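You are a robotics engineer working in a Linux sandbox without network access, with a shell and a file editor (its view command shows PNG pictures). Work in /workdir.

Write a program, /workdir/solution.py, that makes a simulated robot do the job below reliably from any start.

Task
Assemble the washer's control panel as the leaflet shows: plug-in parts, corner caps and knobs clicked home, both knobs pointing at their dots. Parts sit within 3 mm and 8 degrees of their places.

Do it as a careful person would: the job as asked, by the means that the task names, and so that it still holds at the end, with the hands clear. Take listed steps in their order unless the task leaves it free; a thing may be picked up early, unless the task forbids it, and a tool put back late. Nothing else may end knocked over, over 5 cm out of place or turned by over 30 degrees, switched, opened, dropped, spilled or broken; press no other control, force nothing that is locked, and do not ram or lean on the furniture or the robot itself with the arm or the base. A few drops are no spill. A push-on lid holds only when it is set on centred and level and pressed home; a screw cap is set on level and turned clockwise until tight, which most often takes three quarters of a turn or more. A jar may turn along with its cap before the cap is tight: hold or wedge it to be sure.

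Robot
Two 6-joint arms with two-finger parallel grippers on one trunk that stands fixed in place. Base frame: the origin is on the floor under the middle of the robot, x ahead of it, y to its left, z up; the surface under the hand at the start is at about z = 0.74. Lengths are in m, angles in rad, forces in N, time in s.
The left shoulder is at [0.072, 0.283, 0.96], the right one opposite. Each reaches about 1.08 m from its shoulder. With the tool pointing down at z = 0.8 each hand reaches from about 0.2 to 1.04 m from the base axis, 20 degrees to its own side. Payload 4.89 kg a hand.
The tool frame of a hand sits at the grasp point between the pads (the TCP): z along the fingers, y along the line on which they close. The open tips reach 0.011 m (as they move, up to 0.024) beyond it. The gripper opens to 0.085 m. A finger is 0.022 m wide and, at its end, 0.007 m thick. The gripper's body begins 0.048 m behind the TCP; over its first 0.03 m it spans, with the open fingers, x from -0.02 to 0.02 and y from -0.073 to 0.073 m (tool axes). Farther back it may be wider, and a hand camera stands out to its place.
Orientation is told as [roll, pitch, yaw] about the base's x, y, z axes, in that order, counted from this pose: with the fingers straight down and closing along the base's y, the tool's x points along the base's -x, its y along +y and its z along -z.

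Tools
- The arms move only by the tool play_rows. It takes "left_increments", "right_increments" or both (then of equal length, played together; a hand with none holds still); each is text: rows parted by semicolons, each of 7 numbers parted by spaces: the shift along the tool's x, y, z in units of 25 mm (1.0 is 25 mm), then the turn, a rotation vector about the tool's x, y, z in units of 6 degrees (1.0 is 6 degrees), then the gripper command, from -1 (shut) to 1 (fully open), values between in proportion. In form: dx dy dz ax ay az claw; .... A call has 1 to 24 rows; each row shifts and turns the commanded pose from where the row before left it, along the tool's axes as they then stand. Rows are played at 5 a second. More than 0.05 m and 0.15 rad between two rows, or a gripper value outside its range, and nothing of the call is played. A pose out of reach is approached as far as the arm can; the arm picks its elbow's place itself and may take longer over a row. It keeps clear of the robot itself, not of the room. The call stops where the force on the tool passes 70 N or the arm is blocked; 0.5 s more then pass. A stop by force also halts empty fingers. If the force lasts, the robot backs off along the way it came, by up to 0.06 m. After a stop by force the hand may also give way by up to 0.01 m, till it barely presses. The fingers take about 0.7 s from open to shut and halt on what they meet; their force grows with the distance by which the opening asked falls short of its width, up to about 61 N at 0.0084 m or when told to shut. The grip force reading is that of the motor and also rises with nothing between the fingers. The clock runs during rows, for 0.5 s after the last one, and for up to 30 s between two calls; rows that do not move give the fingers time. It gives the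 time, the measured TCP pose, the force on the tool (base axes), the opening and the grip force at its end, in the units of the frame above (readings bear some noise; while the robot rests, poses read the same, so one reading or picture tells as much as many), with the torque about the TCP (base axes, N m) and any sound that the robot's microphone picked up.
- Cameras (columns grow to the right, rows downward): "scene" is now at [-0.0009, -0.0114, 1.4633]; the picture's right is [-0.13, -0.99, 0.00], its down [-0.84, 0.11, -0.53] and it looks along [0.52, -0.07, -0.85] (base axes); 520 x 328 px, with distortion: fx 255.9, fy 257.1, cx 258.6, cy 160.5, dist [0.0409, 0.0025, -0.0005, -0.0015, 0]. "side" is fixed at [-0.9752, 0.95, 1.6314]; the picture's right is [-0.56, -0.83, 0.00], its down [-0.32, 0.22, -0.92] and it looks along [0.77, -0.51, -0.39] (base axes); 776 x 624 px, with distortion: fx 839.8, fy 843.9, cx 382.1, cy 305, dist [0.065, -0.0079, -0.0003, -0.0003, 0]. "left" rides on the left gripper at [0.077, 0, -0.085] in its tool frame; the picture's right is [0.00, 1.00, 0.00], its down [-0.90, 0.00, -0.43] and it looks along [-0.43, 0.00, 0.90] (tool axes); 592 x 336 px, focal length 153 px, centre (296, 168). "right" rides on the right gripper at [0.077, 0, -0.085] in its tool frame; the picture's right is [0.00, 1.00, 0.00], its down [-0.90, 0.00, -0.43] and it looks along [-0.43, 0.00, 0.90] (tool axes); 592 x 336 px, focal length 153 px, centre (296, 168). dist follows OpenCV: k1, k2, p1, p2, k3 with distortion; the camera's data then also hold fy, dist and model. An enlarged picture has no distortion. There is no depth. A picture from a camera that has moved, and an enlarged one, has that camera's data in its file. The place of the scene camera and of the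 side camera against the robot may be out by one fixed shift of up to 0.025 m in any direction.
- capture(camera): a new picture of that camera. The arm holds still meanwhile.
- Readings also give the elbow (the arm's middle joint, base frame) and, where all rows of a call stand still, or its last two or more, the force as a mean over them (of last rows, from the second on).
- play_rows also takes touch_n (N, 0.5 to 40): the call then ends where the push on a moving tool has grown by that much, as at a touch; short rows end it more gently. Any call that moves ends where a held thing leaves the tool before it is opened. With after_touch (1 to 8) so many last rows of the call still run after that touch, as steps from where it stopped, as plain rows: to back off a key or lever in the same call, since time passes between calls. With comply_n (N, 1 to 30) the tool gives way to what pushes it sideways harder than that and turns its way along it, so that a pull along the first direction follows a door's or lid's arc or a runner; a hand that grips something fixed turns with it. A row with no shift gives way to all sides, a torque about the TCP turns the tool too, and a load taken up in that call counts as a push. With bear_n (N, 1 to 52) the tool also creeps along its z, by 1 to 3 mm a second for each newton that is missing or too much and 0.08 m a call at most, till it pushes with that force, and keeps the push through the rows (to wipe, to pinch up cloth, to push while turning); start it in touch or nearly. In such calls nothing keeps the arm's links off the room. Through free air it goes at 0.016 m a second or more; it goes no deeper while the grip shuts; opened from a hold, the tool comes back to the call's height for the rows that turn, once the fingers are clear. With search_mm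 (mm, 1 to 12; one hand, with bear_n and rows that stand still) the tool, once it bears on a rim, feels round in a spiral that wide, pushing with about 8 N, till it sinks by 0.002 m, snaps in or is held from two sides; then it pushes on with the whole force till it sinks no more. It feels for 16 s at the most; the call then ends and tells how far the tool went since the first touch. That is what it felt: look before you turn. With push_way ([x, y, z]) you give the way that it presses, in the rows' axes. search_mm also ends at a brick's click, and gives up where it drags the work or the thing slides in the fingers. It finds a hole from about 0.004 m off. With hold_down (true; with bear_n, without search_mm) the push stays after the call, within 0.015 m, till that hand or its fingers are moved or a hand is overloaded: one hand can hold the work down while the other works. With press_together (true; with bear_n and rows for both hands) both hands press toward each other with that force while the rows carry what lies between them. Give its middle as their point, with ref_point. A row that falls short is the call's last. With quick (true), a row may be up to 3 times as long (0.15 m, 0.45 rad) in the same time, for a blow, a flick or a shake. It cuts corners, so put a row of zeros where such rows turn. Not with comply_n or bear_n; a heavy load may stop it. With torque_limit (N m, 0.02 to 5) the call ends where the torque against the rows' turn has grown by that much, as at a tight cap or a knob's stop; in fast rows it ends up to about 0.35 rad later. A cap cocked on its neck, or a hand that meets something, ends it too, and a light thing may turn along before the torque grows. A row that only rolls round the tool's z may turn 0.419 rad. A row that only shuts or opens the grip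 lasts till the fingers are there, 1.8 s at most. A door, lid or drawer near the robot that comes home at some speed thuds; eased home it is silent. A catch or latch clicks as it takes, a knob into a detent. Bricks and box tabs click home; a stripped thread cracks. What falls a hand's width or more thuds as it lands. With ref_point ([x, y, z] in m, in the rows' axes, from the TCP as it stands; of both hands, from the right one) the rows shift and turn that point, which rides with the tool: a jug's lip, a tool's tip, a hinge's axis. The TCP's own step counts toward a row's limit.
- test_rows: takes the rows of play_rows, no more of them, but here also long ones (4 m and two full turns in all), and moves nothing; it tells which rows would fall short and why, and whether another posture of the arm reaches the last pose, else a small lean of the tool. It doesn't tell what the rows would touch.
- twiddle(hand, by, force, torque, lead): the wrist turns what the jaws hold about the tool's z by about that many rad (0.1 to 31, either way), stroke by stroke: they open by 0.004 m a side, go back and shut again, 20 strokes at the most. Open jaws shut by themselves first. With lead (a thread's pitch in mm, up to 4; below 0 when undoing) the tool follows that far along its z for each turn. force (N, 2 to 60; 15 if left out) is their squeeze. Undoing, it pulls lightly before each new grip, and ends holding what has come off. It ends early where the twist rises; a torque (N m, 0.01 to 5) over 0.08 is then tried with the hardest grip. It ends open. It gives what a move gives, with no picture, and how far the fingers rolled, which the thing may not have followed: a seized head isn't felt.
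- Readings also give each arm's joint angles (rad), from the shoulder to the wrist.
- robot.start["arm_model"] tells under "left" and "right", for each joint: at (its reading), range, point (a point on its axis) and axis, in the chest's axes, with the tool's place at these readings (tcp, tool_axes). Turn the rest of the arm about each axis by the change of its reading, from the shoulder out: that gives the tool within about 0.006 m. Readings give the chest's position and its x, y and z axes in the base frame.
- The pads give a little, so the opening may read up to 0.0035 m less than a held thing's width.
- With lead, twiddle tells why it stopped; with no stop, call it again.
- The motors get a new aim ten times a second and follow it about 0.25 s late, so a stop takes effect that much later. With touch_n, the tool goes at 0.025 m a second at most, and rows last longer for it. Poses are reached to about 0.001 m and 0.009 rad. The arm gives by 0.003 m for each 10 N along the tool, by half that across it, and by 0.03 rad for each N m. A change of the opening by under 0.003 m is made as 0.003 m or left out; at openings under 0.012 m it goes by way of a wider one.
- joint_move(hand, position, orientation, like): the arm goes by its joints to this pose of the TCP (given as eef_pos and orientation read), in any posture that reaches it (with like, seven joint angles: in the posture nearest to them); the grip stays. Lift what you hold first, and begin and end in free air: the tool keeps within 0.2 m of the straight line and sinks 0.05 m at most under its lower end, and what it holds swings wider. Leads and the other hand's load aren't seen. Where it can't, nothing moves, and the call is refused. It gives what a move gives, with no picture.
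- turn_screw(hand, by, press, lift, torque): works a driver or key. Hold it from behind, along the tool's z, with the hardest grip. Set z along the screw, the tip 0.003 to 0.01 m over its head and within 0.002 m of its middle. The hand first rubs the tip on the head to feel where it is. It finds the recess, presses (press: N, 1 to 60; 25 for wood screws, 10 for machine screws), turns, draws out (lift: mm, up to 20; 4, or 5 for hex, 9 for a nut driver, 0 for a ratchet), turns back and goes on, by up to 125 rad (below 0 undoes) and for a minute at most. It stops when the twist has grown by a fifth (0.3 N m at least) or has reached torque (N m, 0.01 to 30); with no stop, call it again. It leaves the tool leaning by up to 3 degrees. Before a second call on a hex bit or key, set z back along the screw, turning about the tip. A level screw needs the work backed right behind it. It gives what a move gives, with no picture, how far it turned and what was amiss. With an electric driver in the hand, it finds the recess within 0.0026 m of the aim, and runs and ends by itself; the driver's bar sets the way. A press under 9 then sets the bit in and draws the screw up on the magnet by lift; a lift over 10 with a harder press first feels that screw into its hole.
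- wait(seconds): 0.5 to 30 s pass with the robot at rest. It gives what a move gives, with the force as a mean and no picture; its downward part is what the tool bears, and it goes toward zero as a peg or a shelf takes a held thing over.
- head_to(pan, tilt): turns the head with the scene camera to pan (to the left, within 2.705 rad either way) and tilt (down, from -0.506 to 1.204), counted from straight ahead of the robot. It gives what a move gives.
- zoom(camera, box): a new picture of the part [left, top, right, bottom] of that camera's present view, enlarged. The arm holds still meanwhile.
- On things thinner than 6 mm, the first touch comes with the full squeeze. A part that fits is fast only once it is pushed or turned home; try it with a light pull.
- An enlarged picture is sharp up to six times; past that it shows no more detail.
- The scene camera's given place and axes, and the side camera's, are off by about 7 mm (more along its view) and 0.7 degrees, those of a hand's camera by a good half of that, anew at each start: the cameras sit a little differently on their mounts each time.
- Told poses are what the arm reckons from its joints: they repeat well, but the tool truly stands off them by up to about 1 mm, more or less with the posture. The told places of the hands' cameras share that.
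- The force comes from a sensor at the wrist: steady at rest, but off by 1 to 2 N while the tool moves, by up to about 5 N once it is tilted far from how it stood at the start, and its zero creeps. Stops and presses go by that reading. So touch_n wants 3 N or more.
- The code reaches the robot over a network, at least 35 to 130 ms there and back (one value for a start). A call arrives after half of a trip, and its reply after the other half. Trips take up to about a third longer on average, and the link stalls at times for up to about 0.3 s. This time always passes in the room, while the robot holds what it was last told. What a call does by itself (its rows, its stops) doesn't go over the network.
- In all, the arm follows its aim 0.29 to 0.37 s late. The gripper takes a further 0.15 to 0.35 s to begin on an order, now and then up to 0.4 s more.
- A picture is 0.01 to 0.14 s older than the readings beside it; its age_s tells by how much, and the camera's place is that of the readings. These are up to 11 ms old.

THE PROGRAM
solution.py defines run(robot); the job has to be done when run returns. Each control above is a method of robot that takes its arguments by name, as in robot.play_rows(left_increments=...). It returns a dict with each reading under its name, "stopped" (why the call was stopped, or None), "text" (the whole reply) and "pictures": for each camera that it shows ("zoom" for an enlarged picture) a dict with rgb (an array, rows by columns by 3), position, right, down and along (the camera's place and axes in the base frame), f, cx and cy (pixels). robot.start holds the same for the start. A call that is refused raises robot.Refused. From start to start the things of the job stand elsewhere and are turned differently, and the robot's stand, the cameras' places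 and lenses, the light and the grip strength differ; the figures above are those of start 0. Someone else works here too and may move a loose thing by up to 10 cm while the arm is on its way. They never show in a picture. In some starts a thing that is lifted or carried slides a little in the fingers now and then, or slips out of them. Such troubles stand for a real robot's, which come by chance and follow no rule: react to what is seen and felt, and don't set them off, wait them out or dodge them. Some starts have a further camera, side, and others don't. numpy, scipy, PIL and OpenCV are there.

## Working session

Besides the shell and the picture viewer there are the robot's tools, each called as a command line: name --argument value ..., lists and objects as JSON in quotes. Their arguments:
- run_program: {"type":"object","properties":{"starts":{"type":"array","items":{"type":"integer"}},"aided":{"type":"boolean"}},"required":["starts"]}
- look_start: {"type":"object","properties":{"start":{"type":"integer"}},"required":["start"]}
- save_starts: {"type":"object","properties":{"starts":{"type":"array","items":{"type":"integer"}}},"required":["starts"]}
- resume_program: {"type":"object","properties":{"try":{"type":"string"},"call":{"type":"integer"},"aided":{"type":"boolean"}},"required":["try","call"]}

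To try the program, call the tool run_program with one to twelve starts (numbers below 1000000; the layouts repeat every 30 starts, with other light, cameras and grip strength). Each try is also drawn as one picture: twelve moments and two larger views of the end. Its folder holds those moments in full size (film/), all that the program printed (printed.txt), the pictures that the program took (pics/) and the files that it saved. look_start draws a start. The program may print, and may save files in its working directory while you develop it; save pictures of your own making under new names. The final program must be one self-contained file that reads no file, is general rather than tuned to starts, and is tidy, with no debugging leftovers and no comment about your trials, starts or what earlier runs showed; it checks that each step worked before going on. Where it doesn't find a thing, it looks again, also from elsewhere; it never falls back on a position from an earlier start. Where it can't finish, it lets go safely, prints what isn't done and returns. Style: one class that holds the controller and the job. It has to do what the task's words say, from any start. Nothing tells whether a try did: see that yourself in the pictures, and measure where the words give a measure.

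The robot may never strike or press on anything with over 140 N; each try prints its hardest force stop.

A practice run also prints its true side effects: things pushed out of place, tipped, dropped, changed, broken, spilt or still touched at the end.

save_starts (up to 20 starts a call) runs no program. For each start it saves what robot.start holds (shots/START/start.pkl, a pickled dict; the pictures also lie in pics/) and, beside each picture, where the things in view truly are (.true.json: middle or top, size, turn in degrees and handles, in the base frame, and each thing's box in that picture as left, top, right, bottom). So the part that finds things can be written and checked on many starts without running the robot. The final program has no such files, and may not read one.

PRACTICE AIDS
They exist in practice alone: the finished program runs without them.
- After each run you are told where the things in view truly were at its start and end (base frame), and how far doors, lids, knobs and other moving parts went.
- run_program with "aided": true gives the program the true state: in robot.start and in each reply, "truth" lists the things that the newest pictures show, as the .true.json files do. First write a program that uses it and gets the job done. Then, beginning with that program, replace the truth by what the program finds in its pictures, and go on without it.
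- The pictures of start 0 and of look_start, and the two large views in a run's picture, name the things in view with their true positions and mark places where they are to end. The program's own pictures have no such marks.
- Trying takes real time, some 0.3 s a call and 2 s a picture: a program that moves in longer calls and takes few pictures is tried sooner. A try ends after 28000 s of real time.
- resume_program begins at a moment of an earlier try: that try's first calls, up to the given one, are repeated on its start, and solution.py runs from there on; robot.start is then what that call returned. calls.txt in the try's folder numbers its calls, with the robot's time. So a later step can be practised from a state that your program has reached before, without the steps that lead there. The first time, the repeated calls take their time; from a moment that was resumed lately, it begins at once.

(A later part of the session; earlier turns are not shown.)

```bash
cd /workdir && cat src/p6_job.py
```

```text
    # ------------------------------------------------------------ finding a part

    def likeliest(self, part, blobs_seen, refuted=()):
        """The blob that is most like the part; those that were hard to get at come later."""
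        def count(blob, places):
            return sum(np.linalg.norm(blob.place - place) < 0.015 for place in places)

        def doubt(blob):
            return unlikeness(blob, part) + 3 * count(blob, refuted)

        twins = [other for other in KINDS if (other.size == part.size).all()]
        alike = [blob for blob in blobs_seen
                 if doubt(blob) < 4.5 and min(twins, key=lambda twin: unlikeness(blob, twin)) is part]
        return min(alike, key=lambda blob: doubt(blob) + min(count(blob, self.awkward), 2), default=None)

    def find_fascia(self):
        """The fascia's pose, whether it lies on the table or has come down on the board."""
        known, self.fascia = [T[:3, 3] for T in (self.fascia, self.board) if T is not None], None
        for place in known + self.lookouts() + self.lookouts(**WIDE_SEARCH):
            found = None
            for height in (0.42, 0.34):
                hand = self.overlook(place, height)
                view = hand and self.look(hand)
                seen = view and max((find_plate(view, FASCIA, TABLE_Z + z) for z in (0, 0.02, 0.04)), key=SHARE)
                log('fascia', seen and round(float(seen.share), 2), seen and seen.share and show(seen.pose))
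                if not (seen and seen.share > 0.1):
                    break
                found, place = seen, seen.pose[:3, 3]
            if found:
                flat = found.share > 0.7 and place[2] < TABLE_Z + MM
                T = found.pose if flat else self.inspect(FASCIA, place + 0.01 * UP)
                if T is not None:
                    return T
        raise RuntimeError("it was not found")

    def find(self, part):
        """The pose in which a part of this kind rests on the table, seen from close by."""
        if part is FASCIA:
            return self.find_fascia()
        refuted = []
        for places in ([], self.lookouts(), self.lookouts(**WIDE_SEARCH)):
            self.survey(places)
            for _ in range(5):
                expected = self.likeliest(part, self.loose, refuted)
                if not expected:
                    break
                aside = np.r_[self.random.uniform(-0.04, 0.04, 2), 0] * bool(refuted)
                hand = self.overlook(expected.place + aside, 0.22)
                if hand:
                    self.scan(hand)
                    near = [blob for blob in self.loose if np.linalg.norm(blob.place - expected.place) < 0.025]
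                    blob = self.likeliest(part, near, refuted)
                    T = self.examine(hand, part, blob.place) if blob else None
                    if T is not None:
                        self.loose = [other for other in self.loose if other is not blob]
                        return T
                refuted.append(expected.place)
        raise RuntimeError("it was not found")

    def examine(self, hand, part, place):
        """How the part rests at this place; None if what is there does not look like it."""
        radius = 0.02 + part.size.max() / 2
        views = [self.look(hand, place, radius)]
        fits = postures(views[0], part, place, self.models())
        log('examine', part.name, views[0].n, [(round(float(f.share), 2), np.round(f.pose[:3, 2], 1).tolist()) for f in fits[:4]])
        fits = [found for found in fits if found.share > max(0.3 if part.marks else 0.4, 0.7 * fits[0].share)]
        if not part.marks:
            return fits[0].pose if fits else None
        for found in (found for found in fits if found.pose[2, 2] > -0.5):
            view = next((view for view in views if faces(view, part, found.pose)), None)
            middle, heading = middle_of(part, found.pose), np.degrees(np.arctan2(*-found.pose[1::-1, 2]))
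            if not view and self.stand_over(hand, middle, 0.2, heading + np.array([0, 25, -25]), angles=(33,)):
                view = self.look(hand, middle, radius)
                views.append(view)
            if not view and found.share > 0.7:
                return found.pose
            again = view and relocate(view, part, found.pose, self.models())
            if view: log('  mark', view.n, round(float(again.share), 2), round(float(marked(view, part, again.pose)), 3))  #dev
            if again and again.share > 0.4 and shows_top(view, part, again.pose):
                return again.pose
        return next((found.pose for found in fits[:3] if found.pose[2, 2] < -0.5 and found.share > 0.45), None)

    def inspect(self, part, middle, portraits=None):
        """The pose of a part that may lie any way up near this middle, from views all round; or None. Where portraits
        have shown that it is there, a blind search is the last resort, and then a poorer fit will do."""
        seats = [self.board @ seat @ shift(z=z) for seat in self.vacant(part) for z in (0, part.mouth)]
        seats = [T for T in seats if np.linalg.norm(middle_of(part, T) - middle) < part.radius]
        for hand in self.hands_for(middle):
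            views = []
            for heading in self.random.uniform(-20, 20) + np.array([-110, 0, 110]):
                if self.stand_over(hand, middle, 0.19 + part.radius, heading + np.array([0, 20, -20, 45, -45]), (28,)):
                    views.append(self.look(hand, middle, 0.02 + part.radius))
                    views[-1].evidence = likeness(views[-1], part.paint)
            if len(views) < 2:
                continue
            for blind in (False, False, True) if portraits else (False, False):
                guesses = seats + (scatter(part, middle, self.random) if blind else
                                   tumble_search(part, middle, portraits or views, views, self.random))
                found = max((fit(views, part.model, T, self.models(), FREE, (9, 5, 3)) for T in guesses), key=SHARE)
                log('inspect', part.name, views[0].n, len(views), round(float(found.share), 2), show(found.pose), np.round(middle * 1000))
                sunk = TABLE_Z - apply(found.pose, part.cloud)[:, 2].min()
                if found.share > (0.37 if blind else 0.45) and sunk < 4 * MM:
                    self.loose = [blob for blob in self.loose
                                  if np.linalg.norm(blob.place - middle_of(part, found.pose)) > part.radius]
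                    return found.pose
        return None

    def find_fallen(self, part):
        """The pose of a part that has come to lie on or against the board or the fascia, or None."""
        thing, seat = self.face()
        for thing, plate in [(thing, self.board @ seat), (FASCIA, self.fascia)]:
            views = []
            for before in self.portraits.get(thing.paint, []) if plate is not None else []:
                self.opening[before.hand] = FULL_WIDTH
                if self.route(before.hand, plate @ before.stand):
                    self.travel(before.hand, plate @ before.stand)
                    views.append(self.portrait(before.hand, thing, plate))
                    views[-1].evidence = novelty(before, views[-1], part.paint, thing.paint)
            middle = newcomer(views, plate, part) if len(views) > 1 else None
            T = None if middle is None else self.inspect(part, middle, views)
            if T is not None:
                return T
        return None

    # ------------------------------------------------------------ planning

    def ease(self, hand, tool, grasp, points):
        """How well a hand can stand at this pose, opened for the grasp; below zero if it cannot."""
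        base = self.base[hand]
        gap = room(base, tool, hand_boxes(grasp.width + grasp.slack), points)
        if gap < grasp.margin:
            return -1.0
        stretch = max(np.linalg.norm(apply(tool, (0, 0, -HAND)) - base) - 0.85, 0.0)
        return min(gap, 7 * MM) + MM + (3 - abs(roll_of(base, tool))) * 0.2 * MM - 0.03 * stretch

    def transfer(self, part, T, options, goals):
        """The easiest way to take the part from T to one of the goals, which are given for each grasp; or None.
        After setbacks chance has a say, so that the same attempt is not made over and over."""
        best, points = None, self.obstacles()
        for rank, hand in enumerate(self.hands_for(T[:3, 3])):
            for grasp in options:
                held, first = inverse(grasp.tool) @ T, self.ease(hand, grasp.tool, grasp, points)
                opened = Bag(width=grasp.width, slack=SLACK - 2 * MM, margin=1.5 * MM)
                for goal, cost in goals(grasp) if first > 0 else ():
                    cost += rank * 2 * MM + grasp.cost + self.random.uniform(0, 1.5 * MM) * min(self.setbacks, 3)
                    if best and 1.5 * first + 4.3 * MM - cost <= best.score:
                        continue
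                    last = self.ease(hand, goal @ inverse(held), opened, points)
                    score = min(first, last) + (first + last) / 2 - cost
                    if last > 0 and (not best or score > best.score):
                        move = Bag(**vars(grasp), hand=hand, kind=part, start=T, held=held, goal=goal, score=score,
                                   seat=None, tamped=False)
                        best = move if self.route(hand, goal @ inverse(held), grasp.tool, move) else best
        return best

    def inland(self, spots):
        """How far the spots lie within the part of the table that is known."""
        return np.array([cv2.pointPolygonTest(self.ground, tuple(spot[:2]), True) for spot in spots])

    def berths(self, near):
        """Poses on the table that leave room round the fascia, the nearest first, each with its cost."""
        spots, points, corners = near[:2] + GRID, self.obstacles(), np.c_[CORNERS, np.zeros(4)] * MM
        poses = [shift(*spot, TABLE_Z) @ spin("z", heading) for spot in spots[self.inland(spots) > 0.02]
                 for heading in range(0, 360, 15)]
        return [(T, np.linalg.norm(T[:2, 3] - near[:2]) / 50) for T in poses
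                if self.inland(apply(T, corners)).min() > -0.02 and fascia_gap(T, points) > 0.01]

    def free_spots(self, part, near):
        """Clear places on the table, from which an arm can also reach the part's seat; those first that are near
        and well away from the table's edges."""
        spots = near[:2] + GRID
        depth = self.inland(spots)
        spots, depth = spots[depth > 0], depth[depth > 0]
        clear, seat = cKDTree(self.obstacles()[:, :2]).query(spots)[0], (self.board @ self.vacant(part)[0])[:2, 3]
        merit = 6 * np.minimum(clear, max(0.07, part.radius)) + 2 * np.minimum(depth, 0.08)
        chosen = []
        for i in np.argsort(np.linalg.norm(spots - near[:2], axis=1) - merit):
            reach = [np.linalg.norm([spots[i], seat] - base[:2], axis=1) for base in self.base.values()]
            if clear[i] > 0.04 and any(0.36 < spot < 0.82 and far < 0.895 for spot, far in reach) and all(
                    np.linalg.norm(spots[i] - spot) > 0.05 for spot in chosen):
                chosen.append(spots[i])
        return chosen[:12]

    def plan(self, part, T, odd=False):
        """The next move of a part: into a seat if it stands upright, else a quarter turn on the table; where neither
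        can be done, or where it lies oddly, to a better place."""
        upright, points = T[2, 2] > 0.5, self.obstacles()

        def ways(style, at=T):
            return [] if odd else [grasp for grasp in grasps(part, at) if grasp.style == style]

        def in_seat(_):
            return [(self.board @ seat @ turn, np.linalg.norm((self.board @ seat - T)[:3, 3]) / 100)
                    for seat in self.vacant(part) for turn in part.turns]

        def on_table(grasp):
            if part is FASCIA:
                return spots
            return [(shift(z=grasp.hover) @ resting(part, spin("z", heading) @ grasp.after, spot), rank * 0.3 * MM)
                    for rank, spot in enumerate(spots) for heading in range(0, 360, 30)]

        def handy(goal):
            return np.linalg.norm((goal - T)[:3]) > 0.03 and any(
                self.ease(hand, grasp.tool, grasp, points) > 7 * MM
                for grasp in ways("plumb" if upright else "tipping", goal) for hand in self.base)

        move = upright and self.transfer(part, T, ways("plumb"), in_seat)
        if move:
            move.seat = inverse(self.board) @ move.goal
            return move
        spots = self.berths(T[:3, 3]) if part is FASCIA else self.free_spots(part, middle_of(part, T))
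        move = self.transfer(part, T, ways("tipping"), on_table)
        goals = [] if move else [pair for pair in on_table(Bag(after=settled(part, T), hover=0.0)) if handy(pair[0])]
        for style in ("plumb", "leaning"):
            move = move or self.transfer(part, T, ways(style), lambda _: goals)
        others = [] if move else odd_grasps(part, T, points, self.base.values(), self.random)
        move = move or self.transfer(part, T, others, lambda _: goals) or self.transfer(part, T, others, on_table)
        if not move:
            self.awkward.append(middle_of(part, T))
            if not odd:
                self.note(part, T)
            raise RuntimeError("no arm can take it from where it is")
        return move

    # ------------------------------------------------------------ picking up and putting down

    def pick(self, move):
        """Take the part, after a last look from just above it."""
        hand, part, odd = move.hand, move.kind, move.style == "odd"
        self.opening[hand] = move.width + move.slack
        above = shift(*-0.035 * move.way)
        self.travel(hand, above @ move.start @ inverse(move.held))
        view = self.look(hand, middle_of(part, move.start), 0.012 + part.radius)
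        found = relocate(view, part, move.start, self.models())
        log('pick', view.n, round(float(found.share), 2), found.count, show(inverse(move.start) @ found.pose), self.now[hand + '_grip_width'])
        if found.share < (0.2 if odd else 0.27):
            raise RuntimeError("it is no longer where it was")
        self.move(hand, above @ found.pose @ inverse(move.held))
        self.trim(hand, self.tool(hand) @ move.held, above @ found.pose)
        if self.lower(hand, 0.035, way=move.way) and not odd:
            raise RuntimeError("the fingers met something on their way down")
        log('  down', show(inverse(found.pose) @ self.tool(hand) @ move.held))
        move.held = inverse(self.tool(hand)) @ found.pose
        move.held[1, 3] -= middle_of(part, move.held)[1]
        width = self.grip(hand, 0.0)
        log('gripped', width, self.now[hand + '_grasp_force'], self.now[hand + '_contact_force'])
        if not (part.size.min() if odd else move.width) - 3.5 * MM < width < move.width + 1.5 * MM:
            raise RuntimeError("the fingers did not close on it")
< truncated lines 250-260 >
...Set what is held down at its place on the table or, if there is no way to that, where it was."""
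        move, part = self.load, self.load.kind
        goal = self.haven if self.route(move.hand, self.haven @ inverse(move.held)) else move.start
        self.travel(move.hand, shift(z=0.025) @ goal @ inverse(move.held))
        touched = self.lower(move.hand, 0.08, 3.0)
        log('put', touched, show(inverse(goal) @ self.tool(move.hand) @ move.held), self.now[move.hand + '_grip_width'], self.now[move.hand + '_contact_force'])
        if not touched:
            self.haven = move.start
            raise RuntimeError("it did not meet the table")
        self.let_go(move.hand)
        self.note(part, goal)

    def note(self, part, T):
        """Remember that the part rests at T."""
        if part is FASCIA:
            self.fascia = T
        else:
            self.loose.append(Bag(place=middle_of(part, T), cloud=apply(T, part.cloud), tone=tones(PAINT[part.paint]),
                                  area=usual_area(part)))

    # ------------------------------------------------------------ seating

    def sight_board(self, view):
        """Measure the board afresh."""
        thing, seat = self.face()
        others = self.models(but=thing) + ([(self.load.kind.model, view.tool @ self.load.held)] if self.load else [])
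        T = self.board @ seat
        found = refit(view, thing.model, T, others)
        log('board', view.n, round(float(found.share), 2), found.count, show(inverse(T) @ found.pose))
        if found.share < 0.3 and found.count >= 40:
            raise RuntimeError("the board is no longer where it was")
        if found.count >= 40:
            self.board = found.pose @ inverse(seat)

    def sight_load(self, view, touching=False):
        """Measure how the part sits in the fingers. One picture cannot tell a shift across the hand from one along it:
        a touch settles its height, and in the air it is taken to slide downwards."""
        move, part, axes = self.load, self.load.kind, view.tool[:3, :3]
        leeway = (0.003 * touching, 0.001, 0.004 * (not touching), 0.005, 0.02, 0.03 * (len(part.turns) < 12))
        slides = [shift(x * MM) for x in (0, -2, 2)] if touching else [shift(z=z * MM) for z in (0, 4, 8)]
        fits = [fit([view], part.model, view.tool @ slide @ move.held, self.models(), leeway, (14, 8, 4, 3), axes)
                for slide in slides]
        found = max(fits, key=lambda each: each.share / (0.85 if each is fits[0] else 1))
        log('load', view.n, [round(float(f.share), 2) for f in fits], found.count, show(pose((inverse(view.tool) @ found.pose - move.held)[:3, 3], turn_of(inverse(view.tool) @ found.pose @ inverse(move.held)))))
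        if found.share < 0.35:  # glare may wash out the print on it
            bare = fit([view], thicker_than(MM, part.model), found.pose, self.models(), leeway, (4, 3), axes)
            found = max(found, bare, key=SHARE)
            log('  bare', round(float(bare.share), 2))
        if found.share < 0.22:
            raise RuntimeError("it has turned in the fingers")
        move.held = inverse(view.tool) @ found.pose

    def over_seat(self, height=0.0):
        return shift(z=height) @ self.board @ self.latest.seat

    def height(self):
        """How far the held part is above its seat."""
        return (self.tool(self.load.hand) @ self.load.held - self.over_seat())[2, 3]

    def sight_both(self, touching=False):
        """Measure the held part and the board in one picture; gives the part's pose."""
        move = self.load
        view = self.look(move.hand, self.over_seat(self.height() / 2)[:3, 3], move.kind.radius + 0.02)
        self.sight_load(view, touching)
        if move.kind is not FASCIA:
            self.sight_board(view)
        log('off', show(inverse(self.over_seat()) @ view.tool @ move.held))
        return view.tool @ move.held

    def push(self, force, stride=2 * MM):
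        """Press the part down; says whether it has gone home."""
        hand = self.load.hand
        self.lower(hand, max(self.height(), 0.0) + 0.005 + force * 0.6 * MM, force, stride)
        log('  push', force, show(inverse(self.over_seat()) @ self.tool(hand) @ self.load.held), self.now[hand + '_contact_force'], self.now[hand + '_grip_width'])
        return self.clicked or (not self.load.kind.clicks and self.height() < 1.5 * MM)

    def enter(self):
        """Line the part up by sight and press it into the mouth of its seat; where it stands on the rim, look again
        or feel for the opening. Says whether it is in."""
        move = self.load
        hand, part, hover = move.hand, move.kind, move.kind.mouth + 0.005
        for last in (False, False, True):
            self.move(hand, self.over_seat(hover) @ inverse(move.held))
            for _ in range(4):
                if self.trim(hand, self.sight_both(), self.over_seat(hover)):
                    break
            if self.push(4) or (part.clicks and self.height() < 3 * MM):
                return True
            rim = max(self.height() - 0.5 * MM, part.mouth - 2.5 * MM)
            if self.push(12) or self.push(20) or self.height() < rim:
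                return True
            if self.height() > part.mouth + 0.008:
                return False
            move.held = shift(z=self.height() - part.mouth) @ move.held
            miss = np.linalg.norm((self.sight_both(touching=True) - self.over_seat())[:2, 3])
            if last or miss < 1.2 * MM:
                self.play(hand, [self.aim[hand]] * 2, bear_n=12, search_mm=3)
                log('  search', [l for l in self.now['text'].split('\n') if l.startswith('the ')], self.now[hand + '_contact_force'], show(inverse(self.over_seat()) @ self.tool(hand) @ move.held))
                if self.clicked or self.push(20) or self.height() < part.mouth - 0.8 * MM:
                    return True
        return False

    def insert(self):
        """Bring the part over its seat and press it home. The fascia hides the board, so it waits aside at first."""
        move = self.load
        hand, part = move.hand, move.kind
        over = self.over_seat(max(self.cruise - self.over_seat()[2, 3], part.mouth + 0.02)) @ inverse(move.held)
        aside = [shift(x) @ over for x in (-0.12, 0.12) if part is FASCIA]
        self.travel(hand, next((T for T in aside if self.route(hand, T)), over))
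        self.sight_load(self.look(hand, middle_of(part, self.tool(hand) @ move.held), part.radius + 0.008))
        self.sight_board(self.look(hand, self.over_seat()[:3, 3], max(part.radius, 0.07)))
        if aside:
            self.move(hand, self.over_seat(self.height()) @ inverse(move.held))
        if not self.enter():
            raise RuntimeError("it would not go in")
        if part is KNOB:
            self.point()
        elif part.clicks and not self.clicked and not self.push(30):
            self.push(40, 4 * MM)
        self.let_go(hand)
        if part.clicks and not self.clicked:
            self.tamp()
        self.confirm()

    def point(self):
        """Turn the knob on its shaft until its mark stays at the dot with the fingers open. It cannot be turned once
        it has clicked, and a hard push would roll it between the fingers, so it is left loose."""
        move, height = self.load, max(self.height(), 0.0)
        for _ in range(5):
            self.load = None
            self.grip(move.hand, move.width + SLACK)
            view = self.look(move.hand, self.over_seat(0.01)[:3, 3], KNOB.radius + 0.02)
            self.sight_board(view)
            found = pointing(view, self.over_seat(height), self.models())
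            error = np.clip(turn_of(inverse(self.over_seat()) @ found.pose)[2], -0.5, 0.5)
            log('point', view.n, round(float(found.share), 2), show(inverse(self.over_seat()) @ found.pose))
            if self.clicked or (found.share > 0.4 and abs(error) < np.radians(2.5)):
                return
            if found.share <= 0.4:
                break
            self.grip(move.hand, 0.0)
            self.move(move.hand, found.pose @ pose(turn=-error * UP) @ inverse(found.pose) @ self.aim[move.hand])
        raise RuntimeError("it does not point at its dot")

    def tamp(self):
        """Press the part of the latest move, which stands in the mouth of its seat, home with the shut fingertips."""
        move, self.latest.tamped = self.latest, True
        hand, part = move.hand, move.kind
        tool = self.over_seat() @ inverse(move.held)
        tool[:3, 3] = self.over_seat(part.size[2] + tip_reach(0.0))[:3, 3]
        self.travel(hand, shift(z=part.mouth + 0.015) @ tool)
        self.grip(hand, 0.0)
        self.lower(hand, part.mouth + 0.02, 8)
        if part.clicks:
            self.lower(hand, part.mouth + 0.025, 40, 4 * MM)
        log('tamp', self.clicked, (self.tool(hand) - tool)[2, 3], self.now[hand + '_contact_force'])
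        self.move(hand, shift(z=0.04) @ tool)

    def confirm(self):
        """Take new portraits, and see in them that the part of the latest move sits home unless it was heard to."""
        part, seat = self.latest.kind, self.latest.seat
        thing, face = (FASCIA, seat) if part is FASCIA else self.face()
        views = self.portray(thing, self.board @ face)
        if not views:
            raise RuntimeError("its seat could not be seen")
        board = views[-1].plate @ inverse(face)
        others = self.models(but=thing) + ([] if part is thing else [(thing.model, board @ face)])
        found = seating(views, part, board @ seat, others)
        _, above, turned = offset(part, found.pose, board @ seat)
        log('seen', views[0].n, len(views), show(inverse(self.board) @ board), round(float(found.share), 2), show(inverse(board @ seat) @ found.pose))
        clear = found.share > (0.3 if part is FASCIA else 0.45)
        if not (self.clicked or clear and above < (1.5 if part.clicks else 2.5) * MM and turned < 6):
            raise RuntimeError("it does not sit right")
        self.board, self.portraits[thing.paint] = board, views
        self.seated.append(Bag(kind=part, seat=seat))

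    # ------------------------------------------------------------ the job

    def prepare(self):
        self.find_board()
        self.find_leaflet()
        for hand in ("right", "left"):
            self.calibrate(hand)
            log(hand, 'board', show(self.board), 'mount', show(self.mount[hand]))
        self.survey(self.lookouts())
        known = [apply(T, thing.cloud) for thing, T in self.scene() if thing is not LEAFLET]
        known += [blob.place for blob in self.loose
                  if any(unlikeness(blob, part) < 1.6 for part in KINDS if part.paint not in ("black", "grey"))]
        self.ground = cv2.convexHull(np.float32(np.vstack(known)[:, :2]))
        log('fascia', self.fascia is not None and show(self.fascia), 'leaflet', self.leaflet is not None and show(self.leaflet))
        for thing, T in ((FASCIA, self.fascia), (BOARD, self.board)):
            if T is not None:
                self.portraits[thing.paint] = self.portray(thing, T)

    def advance(self, part, T, odd=False):
        """Bring the part that lies at T a move nearer to its seat."""
        move = self.plan(part, T, odd)
        self.latest, self.clicked = move, False
        log('PLAN', part.name, move.style, move.hand, show(T), '->', show(move.goal), 'score %.1f' % (move.score * 1000), 'w %.1f +%.1f' % (move.width * 1000, move.slack * 1000))
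        if move.seat is None or abs(T[2, 3] - TABLE_Z) < 3 * MM or self.haven is None:
            self.haven = move.goal if move.seat is None else T
        self.pick(move)
        if move.seat is None:
            self.put_down()
        else:
            self.insert()

    def recover(self, part, stubborn):
        """After a setback: put back what is held, and see where the board and the part are now. A part that lies on
        the board or the fascia is taken off, and so is a stubborn one from its place on the table."""
        hand, move = self.active, self.latest
        place = np.r_[self.tool(hand)[:2, 3], TABLE_Z]
        if self.load:
            self.put_down()
        elif self.opening[hand] == 0:
            self.let_go(hand)
        self.find_board()
        self.survey([place])
        T = self.find_fascia() if part is FASCIA else self.find_fallen(part)
        blob = T is None and stubborn and self.likeliest(part, self.loose)
        if blob:
            T = self.inspect(part, blob.place)
        if T is None:
            return
        if move and move.kind is part and move.seat is not None and not move.tamped:
            aside, above, turned = offset(part, T, self.over_seat())
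            if aside < 1.5 * MM and above < part.mouth + 1.5 * MM and turned < 6:
                self.tamp()
                return self.confirm()
        self.advance(part, T, odd=part is not FASCIA)

    def do_step(self, step):
        """Seat all parts of one step; one that keeps giving trouble waits for the others. Says whether all sit."""
        efforts, upset = {part.name: 0 for part in step}, None
        while any(self.vacant(part) for part in step) and max(efforts.values()) < 24 and self.bumps < 6:
            part = upset or min((part for part in step if self.vacant(part)), key=lambda part: efforts[part.name] // 7)
            efforts[part.name], seated = efforts[part.name] + 1, len(self.seated)
            try:
                if upset:
                    self.recover(part, stubborn=efforts[part.name] > 4)
                else:
                    self.advance(part, self.find(part))
                upset = None
            except (RuntimeError, ValueError, self.robot.Refused) as trouble:
                log('TROUBLE', part.name, trouble)
                print(f"{part.name}: {trouble}")
                efforts[part.name] += 3 * ("not found" in str(trouble))
                upset, self.setbacks = part, self.setbacks + 1
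            if len(self.seated) > seated:
                efforts[part.name] = self.setbacks = 0
        return not any(self.vacant(part) for part in step)

    def build(self):
        self.prepare()
        for step in STEPS:
            if not self.do_step(step):
                break

    def withdraw(self):
        """Set down what is still held and take both hands clear."""
        if self.load:
            hand = self.load.hand
            self.lower(hand, 0.3, 3.0)
            self.let_go(hand)
        for hand in self.base:
            self.park(hand)

    def assemble(self):
        for stage in (self.build, self.withdraw):
            try:
                stage()
            except Exception as trouble:
                log('STOP', trouble, traceback.format_exc())
                print(f"Stopped: {trouble}")
        missing = [part.name for part in KINDS for _ in self.vacant(part)]
        print("Not done: " + ", ".join(missing) if missing else "The panel is assembled.")


def run(robot):
    PanelAssembler(robot).assemble()
```

```bash
cd /workdir && sed -n 246,264p src/p6_job.py && cat src/p4_arm.py
```

```text
        width = self.grip(hand, 0.0)
        log('gripped', width, self.now[hand + '_grasp_force'], self.now[hand + '_contact_force'])
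        if not (part.size.min() if odd else move.width) - 3.5 * MM < width < move.width + 1.5 * MM:
            raise RuntimeError("the fingers did not close on it")
        self.load = move
        if move.seat is not None:
            self.sight_load(self.look(hand, middle_of(part, found.pose), part.radius + 0.008), touching=True)

    def let_go(self, hand):
        self.load = None
        self.grip(hand, self.now[hand + "_grip_width"] + SLACK - 2 * MM)
        self.move(hand, shift(z=0.04) @ self.aim[hand])

    def put_down(self):
        """Set what is held down at its place on the table or, if there is no way to that, where it was."""
        move, part = self.load, self.load.kind
        goal = self.haven if self.route(move.hand, self.haven @ inverse(move.held)) else move.start
        self.travel(move.hand, shift(z=0.025) @ goal @ inverse(move.held))
        touched = self.lower(move.hand, 0.08, 3.0)


# ---------------------------------------------------------------- the arms and the room they take

UPPER_ARM, FOREARM, SIDESTEP, WRIST, HAND, LINK_RADIUS = 0.425, 0.392, 0.134, 0.1, 0.242, 0.05
DOWN = np.diag([-1.0, 1.0, -1.0, 1.0])
LENS = np.array([[0, -0.9029, -0.4299, 0.077], [1, 0, 0, 0], [0, -0.4299, 0.9029, -0.085], [0, 0, 0, 1]])
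FRAME, FOCAL = np.array([592.0, 336.0]), 152.8
FULL_WIDTH, SLACK = 0.0852, 0.009
WIDE_SEARCH = dict(rows=(-0.3, -0.05, 0.2), columns=(-0.55, -0.18, 0.18, 0.55))
GRID = np.array(sorted(product(range(-35, 36), repeat=2), key=np.linalg.norm)) * 0.02  # from the middle outwards


def tip_reach(width):
    """How far the fingertips stand beyond the TCP at this opening."""
    return np.sqrt(0.0575 ** 2 - (width / 2 - 0.0057) ** 2) - 0.0329


def hand_boxes(width):
    """The gripper as boxes in the tool frame: (low corner, high corner) for each."""
    h, t = width / 2 / MM, tip_reach(width) / MM
    finger = np.array([[-11, h, t - 37.5, 11, h + 7.5, t], [-7.5, h + 7.5, t - 37.5, 7.5, h + 13.5, t - 6],
                       [-20, h, t - 60, 20, min(h + 33, 73), t - 35]])
    other = finger[:, [0, 4, 2, 3, 1, 5]] * (1, -1, 1, 1, -1, 1)
    body = [[-21, -73, -90, 21, 73, -42], [-38, -45, -145, 38, 45, -88], [30, -16, -135, 107, 16, -85],
            [-59, -17, -131, -30, 17, -82]]
    return np.vstack([finger, other, body]).reshape(-1, 2, 3) * MM


def lowest(boxes, T):
    """The height of the lowest corner of boxes that ride with T."""
    return T[2, 3] + (boxes * T[2, :3]).min(1).sum(1).min()


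def finger_model(width):
    return [block(*box.mean(0)[:2], *box[:, 2], (box[1] - box[0])[:2], "finger") for box in hand_boxes(width)[:6] / MM]


def wrist_of(base, at, way):
    """For a tool at this place that points this way: the wrist's middle, the arm's heading, the way to the first
    wrist joint's side, and the way from that joint out to the wrist's middle."""
    wrist = at - HAND * way
    dx, dy = (wrist - base)[:2]
    pan = np.arctan2(dy, dx) + np.sign(base[1]) * np.arcsin(min(SIDESTEP / np.hypot(dx, dy), 1.0))
    ahead, left = np.array([np.cos(pan), np.sin(pan), 0.0]), np.array([-np.sin(pan), np.cos(pan), 0.0])
    return wrist, ahead, left * np.sign(base[1]), unit(np.cross(way, left))


def roll_of(base, T):
    """The angle of the last joint."""
    outward = wrist_of(base, T[:3, 3], T[:3, 2])[3]
    return np.arctan2(outward @ T[:3, 1], -outward @ T[:3, 0])


def tool_pose(base, at, way, roll):
    T, outward = pose(at), wrist_of(base, at, way)[3]
    T[:3, :3] = np.c_[-outward, np.cross(outward, way), way]
    return T @ pose(turn=(0, 0, roll))


def links(base, T):
    """The forearm and the wrist as pairs of end points, or None where the arm cannot take this pose."""
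    way = T[:3, 2]
    wrist, ahead, side, outward = wrist_of(base, T[:3, 3], way)
    joint = wrist - WRIST * outward
    out, up = (joint - base) @ ahead, (joint - base)[2]
    length = np.hypot(out, up)
    if out < 0.1 or np.hypot(out, max(up, 0.0)) < 0.168 or length > UPPER_ARM + FOREARM - 0.008:
        return None
    if abs(way @ side) > 0.9 or abs(roll_of(base, T)) > 2.98:
        return None
    lift = np.arctan2(up, out) + np.arccos((UPPER_ARM ** 2 + length ** 2 - FOREARM ** 2) / (2 * UPPER_ARM * length))
    chain = [base + UPPER_ARM * (np.cos(lift) * ahead + np.sin(lift) * UP), joint + SIDESTEP * side, joint, wrist,
             wrist + 0.1 * way]
    return np.array([chain[:-1], chain[1:]]).transpose(1, 0, 2)


def between(base, A, B, stride=0.045):
    """Tool poses from A (left out) to B, close enough for rows; the last joint never passes through its stop."""
    rolls = roll_of(base, A), roll_of(base, B)
    count = max(1, int(np.ceil(np.linalg.norm(B[:3, 3] - A[:3, 3]) / stride)))
    while True:
        poses = [tool_pose(base, A[:3, 3] * (1 - s) + B[:3, 3] * s, unit(A[:3, 2] * (1 - s) + B[:3, 2] * s),
                           rolls[0] * (1 - s) + rolls[1] * s) for s in np.arange(1, count + 1) / count]
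        cosine = min(np.trace(P[:3, :3].T @ Q[:3, :3]) / 2 - 0.5 for P, Q in zip([A] + poses, poses))
        turn = np.arccos(min(cosine, 1.0))
        if turn < 0.145 or count > 200:
            return poses
        count = int(count * turn / 0.14) + 1


def clearance(T, boxes, points, most=0.02):
    """The gap between boxes that ride with T and the points; below zero for a clash."""
    local = (points - T[:3, 3]) @ T[:3, :3]
    local = local[((local > boxes[:, 0].min(0) - most) & (local < boxes[:, 1].max(0) + most)).all(1)][:, None]
    outside = np.maximum(boxes[:, 0] - local, local - boxes[:, 1])
    return (np.linalg.norm(np.maximum(outside, 0), axis=2) + np.minimum(outside.max(2), 0)).min(initial=most)


def fascia_gap(T, points):
    return clearance(T, bounds(FASCIA.model)[None], points)


def room(base, T, boxes, points):
    """The gap that the gripper's boxes and the arm keep to the points; below zero for a clash or out of reach."""
    chain = links(base, T)
    if chain is None or lowest(boxes, T) < TABLE_Z + 2 * MM:
        return -1.0
    x, y, z = np.vstack([chain[:, 1], T[:3, 3]]).T
    trunk, stand, other_arm = x < 0.12, (x < 0.22) & (z < 0.885), y * np.sign(base[1]) < 0.064 - 0.8 * x
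    if (trunk | other_arm).any() or stand[:-1].any():
        return -1.0
    gap = chain[..., 2].min() - LINK_RADIUS - TABLE_Z
    high = points[points[:, 2] > chain[..., 2].min() - LINK_RADIUS - 0.03]
    if len(high):
        run, to = chain[:, 1] - chain[:, 0], high[:, None] - chain[:, 0]
        along = np.clip((to * run).sum(2) / (run * run).sum(1), 0, 1)
        gap = min(gap, np.linalg.norm(to - along[..., None] * run, axis=2).min() - LINK_RADIUS)
    return min(gap, clearance(T, boxes, points))


def grasps(part, T):
    """Ways to take a part that rests at T: plumb, leaning, or at a slant that lets the hand tip it a quarter turn
    towards upright. Each has the tool's pose, the width between the fingers, how the part is turned afterwards and how
    far it then has to hover to keep the fingers off the table: a round one needs a deep grip."""
    level = T[:3, 0] if abs(T[2, 0]) < 0.5 else T[:3, 2]
    spot = shift(*middle_of(part, T)[:2], TABLE_Z) @ spin("z", np.degrees(np.arctan2(level[1], level[0])))
    spot = T if T[2, 2] > 0.5 else spot
    drum = part.round and abs(T[2, 2]) > 0.5
    found = []
    for heading in range(0, 360, 30 if drum else 90):
        F = spot @ spin("z", heading)
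        length, width, height = part.size if drum else np.abs(F[:3, :3].T @ T[:3, :3]).round() @ part.size
        if width > 0.06 or (part.round and abs(F[:3, 1] @ T[:3, 2]) > 0.5):
            continue
        ways = [("plumb", 0, 0), ("leaning", 30, 0), ("leaning", 30, 180)]
        bite = max(part.bite, height / 2 + 3 * MM) if part.round and not drum else part.bite
        if T[2, 2] < -0.5 or F[:3, 0] @ T[:3, 2] > 0.5:
            ways += [("tipping", 55, 0), ("tipping", 48, 0), ("tipping", 35, 180)]
        for style, slant, roll in ways:
            floor, back = 0.011 * np.sin(np.radians(slant)) + 3 * MM, 0.011 * np.cos(np.radians(slant)) + 3 * MM
            floor += 4 * MM * (part is FASCIA)  # its plate lies under the fingers
            tip, after, hover = shift(z=max(floor, height - bite)), T, 0.0
            if style == "tipping":
                spare = max(back - length / 2 + 3 * MM, 0.0)
                hover = spare if part.round else 0.0
                tip = shift(spare - hover - 3 * MM, 0, max(floor, height / 2 - 3 * MM))
                after = F @ spin("y", -90) @ inverse(F) @ T
            tool = F @ tip @ spin("y", slant) @ DOWN @ spin("z", roll) @ shift(z=-tip_reach(width))
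            found.append(Bag(style=style, tool=tool, way=-spot[:3, 2], width=width, slack=SLACK, margin=1.5 * MM,
                             cost=width / 50 + hover / 2, after=settled(part, after), hover=hover))
    return found


def odd_grasps(part, T, points, bases, random):
    """Ways to take a part that lies anyhow among the points: a swarm of guesses closes in on those where the pads
    meet it from opposite sides, well within their edges, the fingers have room and the wrist is within reach."""
    middle, own = middle_of(part, T), apply(T, cloud(part.model, max(1.5 * MM, part.radius / 30)))
    floor = own[:, 2].min() + 2 * MM
    points = points[(np.linalg.norm(points - middle, axis=1) < 0.075) & (points[:, 2] > floor)]

    def judge(R, tips):
        x, y, z = np.float32(np.moveaxis((own - tips[:, None]) @ R, 2, 0))
        beyond = np.maximum(np.abs(x) - 11 * MM, z) + 1.5 * MM
        high, low = np.where(beyond < 2.5 * MM, [y, -y], -0.05).max(2)
        width, tips = high + low, tips + R[..., 1] * (high - low)[:, None] / 2
        bulge = np.where(beyond < 5 * MM, [y, -y], -0.05) - 0.2 * np.maximum(beyond, 0)
        weight = np.exp((bulge - bulge.max(2, keepdims=True)) / (0.3 * MM))
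        beyond, x, z = ((weight * value).sum(2) / weight.sum(2) for value in (beyond, x, z))  # at the two contacts
        hold, skew = -beyond.max(0), np.hypot(x[0] - x[1], z[0] - z[1]) - 0.1 * width
        squares = (R[..., 1] @ T[:3, :3]) ** 2
        askew = np.sqrt(np.minimum(1 - squares.max(1), squares[:, 2] if part.round else 1).clip(0))
        cost = np.maximum(skew, 0) + (np.abs(width - 0.035) - 0.027).clip(0) + (1 + R[:, 2, 2] + askew / 2) * 4 * MM
        reach = np.min([np.linalg.norm((tips - HAND * R[..., 2] - base)[:, :2], axis=1) for base in bases], axis=0)
        cost += 0.2 * (np.abs(reach - 0.58) - 0.27).clip(0)
        x, y, z = np.float32(np.moveaxis((points - tips[:, None]) @ R, 2, 0))
        x, y = np.abs(x), np.abs(y) - np.float32(width[:, None] / 2)
        gap = tips[:, 2] - floor - np.abs(R[:, 2, 0]) * 0.011 - np.abs(R[:, 2, 1]) * (width / 2 + 0.01)
        for side, back, front in hand_boxes(0.0)[:3, 1] - (0, 0, tip_reach(0.0)):
            outside = np.maximum(np.maximum(x - side, z - front), np.maximum(y - back - 1.5 * MM, -y))
            gap = np.minimum(gap, outside.min(1, initial=1.0))
        return gap.clip(max=3.5 * MM) + np.minimum(3 * hold, 0.7 * hold).clip(max=2 * MM) - cost, gap, width, tips

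    found = []
    for _ in range(3):
        turns = Rotation.from_euler("xyz", random.normal((np.pi, 0, 0), (0.25, 0.35, 9), (1500, 3)))
        best = swarm(lambda R, tips, _: judge(R, tips)[0], turns, random.normal(middle, part.size.max() / 4, (1500, 3)),
                     0.012, np.geomspace(2 * MM, 0.3 * MM, 11), random)[:40:8]
        for F, merit, gap, width, F[:3, 3] in zip(best, *judge(best[:, :3, :3], best[:, :3, 3])):
            found += [Bag(style="odd", tool=F @ spin("z", roll) @ shift(z=-tip_reach(width)), way=F[:3, 2], width=width,
                          slack=np.clip(gap + 1.5 * MM, 3 * MM, SLACK), margin=-MM, cost=-3 * merit,
                          after=settled(part, T), hover=0.0) for roll in (0, 180)]
    return found
```

```bash
cd /workdir && cat src/p1_shapes.py src/p2_models.py
```

```text
"""Assembles the washer's control panel as the leaflet shows.

The board, the fascia and every part are described as a few simple solids. Fitting their edges to the pictures of the
hand cameras tells where they are. Each part is stood upright if need be, lined up over its seat by sight, pressed home
by force and checked by its click or by sight, step by step in the leaflet's order. After a setback the robot looks
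where things are now and goes on from there.
"""
from itertools import product
from operator import attrgetter
from types import SimpleNamespace as Bag

import cv2
import numpy as np
from scipy import ndimage
from scipy.spatial import cKDTree
from scipy.spatial.transform import Rotation

MM = 1e-3
UP = np.array([0.0, 0.0, 1.0])
TABLE_Z = 0.74

# ---------------------------------------------------------------- poses (4 x 4 matrices)


def pose(at=(0, 0, 0), turn=(0, 0, 0)):
    T = np.eye(4)
    T[:3, :3] = cv2.Rodrigues(np.array(turn, float))[0]
    T[:3, 3] = at
    return T


def shift(x=0.0, y=0.0, z=0.0):
    return pose((x, y, z))


def spin(axis, degrees):
    return pose(turn=np.eye(3)["xyz".index(axis)] * np.radians(degrees))


def inverse(T):
    return np.linalg.inv(T)


def apply(T, points):
    return np.asarray(points) @ T[:3, :3].T + T[:3, 3]


def turn_of(T):
    return Rotation.from_matrix(T[:3, :3]).as_rotvec()


def nudged(T, step):
    """T shifted by step[:3] and turned about its own origin by step[3:], both in the outer frame's axes."""
    out = pose(turn=step[3:]) @ T
    out[:3, 3] = T[:3, 3] + step[:3]
    return out


def swing(a, b):
    """The least turn that takes the direction a to b."""
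    axis = np.cross(a, b)
    return pose(turn=unit(axis) * np.arctan2(np.linalg.norm(axis), a @ b))


def unit(v):
    return v / (np.linalg.norm(v, axis=-1, keepdims=True) + 1e-12)


# ---------------------------------------------------------------- solids (sizes given in mm)

PAINT = {
    "table": (101, 75, 50), "cream": (185, 165, 100), "pcb": (32, 70, 36), "black": (42, 40, 37),
    "slate": (60, 57, 54), "yellow": (185, 150, 32), "orange": (190, 93, 31), "blue": (48, 80, 140),
    "red": (160, 42, 32), "green": (48, 110, 53), "white": (195, 188, 168), "grey": (112, 110, 104),
    "steel": (135, 130, 118), "navy": (58, 62, 98), "violet": (50, 55, 110), "finger": (36, 32, 28),
}


def solid(lower, upper, paint, holes=(), smooth=False):
    """A convex solid between two like polygons, less the solids in holes."""
    lower, upper = lower * MM, upper * MM
    sides = unit(np.cross(np.roll(lower, -1, 0) - lower, upper - lower))
    normals = np.vstack([sides, -UP, UP])
    offsets = np.r_[(sides * lower).sum(1), -lower[0, 2], upper[0, 2]]
    corners = np.vstack([lower, upper])
    middle = corners.mean(0)
    return Bag(lower=lower, upper=upper, normals=normals, offsets=offsets, middle=middle, holes=holes, smooth=smooth,
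               radius=np.linalg.norm(corners - middle, axis=1).max(), colour=np.array(PAINT[paint], float))


def block(x, y, z0, z1, size, paint, top=None, holes=()):
    square = np.array([[-1, -1], [1, -1], [1, 1], [-1, 1]]) / 2
    rings = [np.c_[square * s + (x, y), np.full(4, z)] for s, z in ((size, z0), (size if top is None else top, z1))]
    return solid(*rings, paint, holes)


def rod(x, y, z0, z1, width, paint, top=None, holes=()):
    angles = np.arange(24) * np.pi / 12
    circle = np.c_[np.cos(angles), np.sin(angles)] * 0.503
    rings = [np.c_[circle * w + (x, y), np.full(24, z)] for w, z in ((width, z0), (top or width, z1))]
    return solid(*rings, paint, holes, smooth=True)


def bounds(model):
    corners = np.vstack([ring for body in model for ring in (body.lower, body.upper)])
    return np.array([corners.min(0), corners.max(0)])


def thicker_than(height, model):
    return [body for body in model if body.upper[0, 2] - body.lower[0, 2] > height]


def skin(body, spacing):
    """Points all over the top and the sides of a solid."""
    counts, points = (np.ptp(bounds([body]), axis=0) / spacing).astype(int) + 2, []
    for level, ring in enumerate(np.linspace(body.upper, body.lower, counts[2])):
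        if body.smooth:
            points += [ring, ring.mean(0)] if level == 0 else [ring[::2]]
        else:
            grid = np.linspace(*np.linspace(ring[[0, 3]], ring[[1, 2]], counts[0]).transpose(1, 0, 2), counts[1])
            points += list(grid) if level == 0 else [grid[0], grid[-1], grid[:, 0], grid[:, -1]]
    points = np.vstack(points)
    for hole in body.holes:
        points = np.vstack([points, skin(hole, spacing)])
        beside = (points @ hole.normals[:-2].T > hole.offsets[:-2] - 1e-6).any(1)
        points = points[beside | (points[:, 2] < hole.lower[0, 2])]
    return points


def cloud(model, spacing=5 * MM):
    return np.vstack([skin(body, spacing) for body in model])


# ---------------------------------------------------------------- the panel
# Each thing's origin is the middle of its foot. The board's x runs along it, its y towards the display.

CORNERS = [(x, y) for y in (38, -38) for x in (-136, 136)]
SWITCHES = [((i - 2.5) * 36, -30) for i in range(6)]
SHAFTS = [(-100, 22), (100, 22)]
PCB_Z, DIGIT_PITCH = 12.3, 15


def socket(x, y, size, paint):
    outer, inner = np.add(size, 5), np.add(size, 1)
    return [block(x, y, PCB_Z, 18.8, outer, paint, holes=[block(x, y, PCB_Z, 18.8, inner, paint)]),
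            block(x, y, PCB_Z, PCB_Z + 0.2, inner, "slate")]


def board_model():
    model = [block(0, 0, 0, 17, (300, 104), "cream", holes=[block(0, 0, 11, 17, (294, 98), "cream")]),
             block(0, 0, 11, PCB_Z, (282, 86), "pcb"),
             rod(122, -6, PCB_Z, 18.4, 23.6, "grey", holes=[rod(122, -6, PCB_Z, 18.4, 19.2, "grey")])]
    model += socket(-122, -6, (17, 20), "yellow") + socket(62, 24, (20, 17), "orange")
    model += socket(-62, 24, (20, 17), "blue") + socket(80, -4, (22, 11), "red") + socket(0, 28, (54, 24), "black")
    model += [rod(x, -5, PCB_Z, 20.6, 7.6, "violet") for x in (-40, 30, 42)]
    for x, y in CORNERS:
        model += [rod(x, y, 11, 40, 15, "cream"), rod(x, y, 40, 54.5, 7.6, "cream"),
                  rod(x, y, 54.5, 57, 7.6, "cream", 4.4)]
    for x, y in SHAFTS:
        model += [block(x, y, PCB_Z, 23.4, (16, 16), "steel"), rod(x, y, 23.4, 44.2, 11, "grey"),
                  rod(x, y, 44.2, 52, 6.4, "steel"), rod(x, y, 52, 55.5, 6.4, "steel", 4)]
    for (x, y), paint in zip(SWITCHES, ["red", *["white"] * 4, "green"]):
        model += [block(x, y, PCB_Z, 18, (12, 12), "black"), rod(x, y, 18, 31, 6, paint),
                  rod(x, y, 31, 33, 6, paint, 3.7)]
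    return model


def fascia_model():
    holes = [block(0, 28, 0, 4, (57, 27), "navy")]
    for places, width in ((CORNERS, 9), (SWITCHES, 18.4), (SHAFTS, 13.5)):
        holes += [rod(x, y, 0, 4, width, "navy") for x, y in places]
    return [block(0, 0, 0, 4, (300, 104), "navy", holes=holes), block(0, 0, 4, 18.2, (89.6, 12), "cream"),
            block(0, 0, 18.2, 20, (89.6, 12), "cream", (86, 8.4)),
            *[rod(x, 44.5, 4, 4.1, 5.6, "white") for x, _ in SHAFTS]]


def kind(name, paint, size, model, bite, seats, turns=12, mouth=6.5, marks=None, clicks=True):
    """A sort of part. The fingers take it bite deep, and it looks alike in so many turns about its axis. It meets its
    seats on the board mouth above where it ends. marks are the light and the dark points that tell its top, or
    one set of points that look alike on a plain top."""
    return Bag(name=name, paint=paint, size=np.array(size) * MM, round=size[0] == size[1], model=model,
               cloud=cloud(model), radius=np.ptp(bounds(model), axis=0).max() / 2, bite=bite * MM, mouth=mouth * MM,
               clicks=clicks, turns=[spin("z", 360 * i / turns) for i in range(turns)],
               marks=marks and [np.array([(x, y, size[2]) for x in xs for y in ys]) * MM for xs, ys in marks],
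               seats=[shift(x * MM, y * MM, z * MM) @ spin("z", turn) for x, y, z, turn in seats])


def plug_in(name, paint, size, label, bite, x, y, turn=0):
    foot, height = np.array(size[:2]), size[2]
    model = [block(0, 0, 0, 2, foot - 2.4, paint, foot), block(0, 0, 2, height, foot, paint)]
    if label:
        model.append(block(0, 0, height, height + 0.1, label, "white"))
        marks = [((-4, -2, 0, 2, 4), (-1.5, 0, 1.5)), ((-8.3, 8.3), (-1.5, 0, 1.5))]
    else:
        digits = (-DIGIT_PITCH, 0, DIGIT_PITCH)
        bars = [(x + side, y, (1.4, 5.6)) for x in digits for side in (-4, 4) for y in (-3.5, 3.5)]
        bars += [(x, y, (6.2, 1.4)) for x in digits for y in (-7, 0, 7)]
        model += [block(*place, height, height + 0.1, bar, "steel") for *place, bar in bars]
        marks = [((-19, -11, -4, 4, 11, 19), (-4, -3, 3, 4)), ((-15, -7.5, 0, 7.5, 15), (-4, -3, 3, 4))]
    return kind(name, paint, size, model, bite, [(x, y, PCB_Z, turn)], turns=2, marks=marks)


def button(name, paint, places):
    model = [rod(0, 0, 0, 3, 21, paint, holes=[rod(0, 0, 0, 3, 6.6, paint)]), rod(0, 0, 3, 31, 16, paint),
             rod(0, 0, 31, 33, 16, paint, 12.5)]
    return kind(name, paint, (16, 16, 33), model, 14, [(x, y, 18, 0) for x, y in places], mouth=15, clicks=False)


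def fixture(model, paint, spacing):
    return Bag(model=model, paint=paint, cloud=cloud(model, spacing))


BOARD = fixture(board_model(), "pcb", 5 * MM)
LEAFLET = fixture([block(0, 140, 0, 255, (421, 280), "white", (421, 2))], "white", 15 * MM)
BACKDROP = cloud([block(0, 0, 0, 600, (1, 1800), "white")], 40 * MM)
FASCIA = kind("fascia", "navy", (90, 12, 20), fascia_model(), 12, [(0, 0, 40, 0)], turns=1, mouth=17, clicks=False)
BUZZER = [rod(0, 0, 0, 17.8, 18, "black"), rod(0, 0, 17.8, 19, 18, "black", 16.3), rod(0, 0, 19, 19.1, 4, "grey")]
CAP = [rod(0, 0, 0, 14, 16, "grey", holes=[rod(0, 0, 0, 1.2, 10.4, "grey", 8), rod(0, 0, 1.2, 13, 8, "grey")]),
       rod(0, 0, 14, 16, 16, "grey", 12.7)]
DIAL = [rod(0, 0, 0, 16, 31, "white"), rod(0, 0, 16, 18, 31, "white", 27), block(0, 7.8, 18, 18.1, (2.7, 11.7), "red")]
KNOB = kind("knob", "white", (31, 31, 18), DIAL, 13, [(x, y, 44.2, 0) for x, y in SHAFTS], turns=1, mouth=11.3,
            marks=[((-4, 4), (5, 8, 11)), ((0,), (5, 8, 11))])
DISPLAY = plug_in("display", "black", (54, 24, 31), None, 16, 0, 28)
STEPS = [  # as the leaflet has them
    [plug_in("yellow relay", "yellow", (20, 17, 22), (12, 10.5), 12, -122, -6, 90),
     plug_in("orange relay", "orange", (20, 17, 22), (12, 10.5), 12, 62, 24),
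     plug_in("blue relay", "blue", (20, 17, 22), (12, 10.5), 12, -62, 24)],
    [kind("buzzer", "black", (18, 18, 19), BUZZER, 10, [(122, -6, PCB_Z, 0)],
          marks=[((-0.5, 0.5), (-0.5, 0.5)), ((-4, 4), (-4, 4))]),
     plug_in("fuse", "red", (22, 11, 22), (13.2, 6.6), 12, 80, -4),
     DISPLAY],
    [button("red button", "red", SWITCHES[:1]),
     button("white button", "white", SWITCHES[1:5]),
     button("green button", "green", SWITCHES[5:])],
    [FASCIA],
    [kind("corner cap", "grey", (16, 16, 16), CAP, 11, [(x, y, 44, 0) for x, y in CORNERS], mouth=13,
          marks=[((-3, -1, 1, 3), (-3, -1, 1, 3))])],
    [KNOB],
]
KINDS = [part for step in STEPS for part in step]


def middle_of(part, T):
    return apply(T, (0, 0, part.size[2] / 2))


def resting(part, T, spot):
    """The part turned as T is, lying on the table with its middle over the spot."""
    T = shift(*(np.r_[spot[:2], 0] - middle_of(part, T))) @ T
    return shift(z=TABLE_Z - apply(T, part.cloud)[:, 2].min()) @ T


def settled(part, T):
    """The part turned the least way onto one of its sides."""
    x, y, z = T[:3, :3].T
    sides = [z, -z, unit(UP - z * z[2])] if part.round else [z, -z, x, -x, y, -y]
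    return swing(max(sides, key=lambda side: side[2]), UP) @ T


def offset(part, T, goal):
    """How far a part at T is from the goal: sideways and upwards in metres, and turned in degrees."""
    error = inverse(goal) @ T
    turns = [spin("z", np.degrees(turn_of(error)[2]))] if len(part.turns) == 12 else part.turns
    angle = min(np.linalg.norm(turn_of(inverse(turn) @ error)) for turn in turns)
    return np.linalg.norm(error[:2, 3]), error[2, 3], np.degrees(angle)
```

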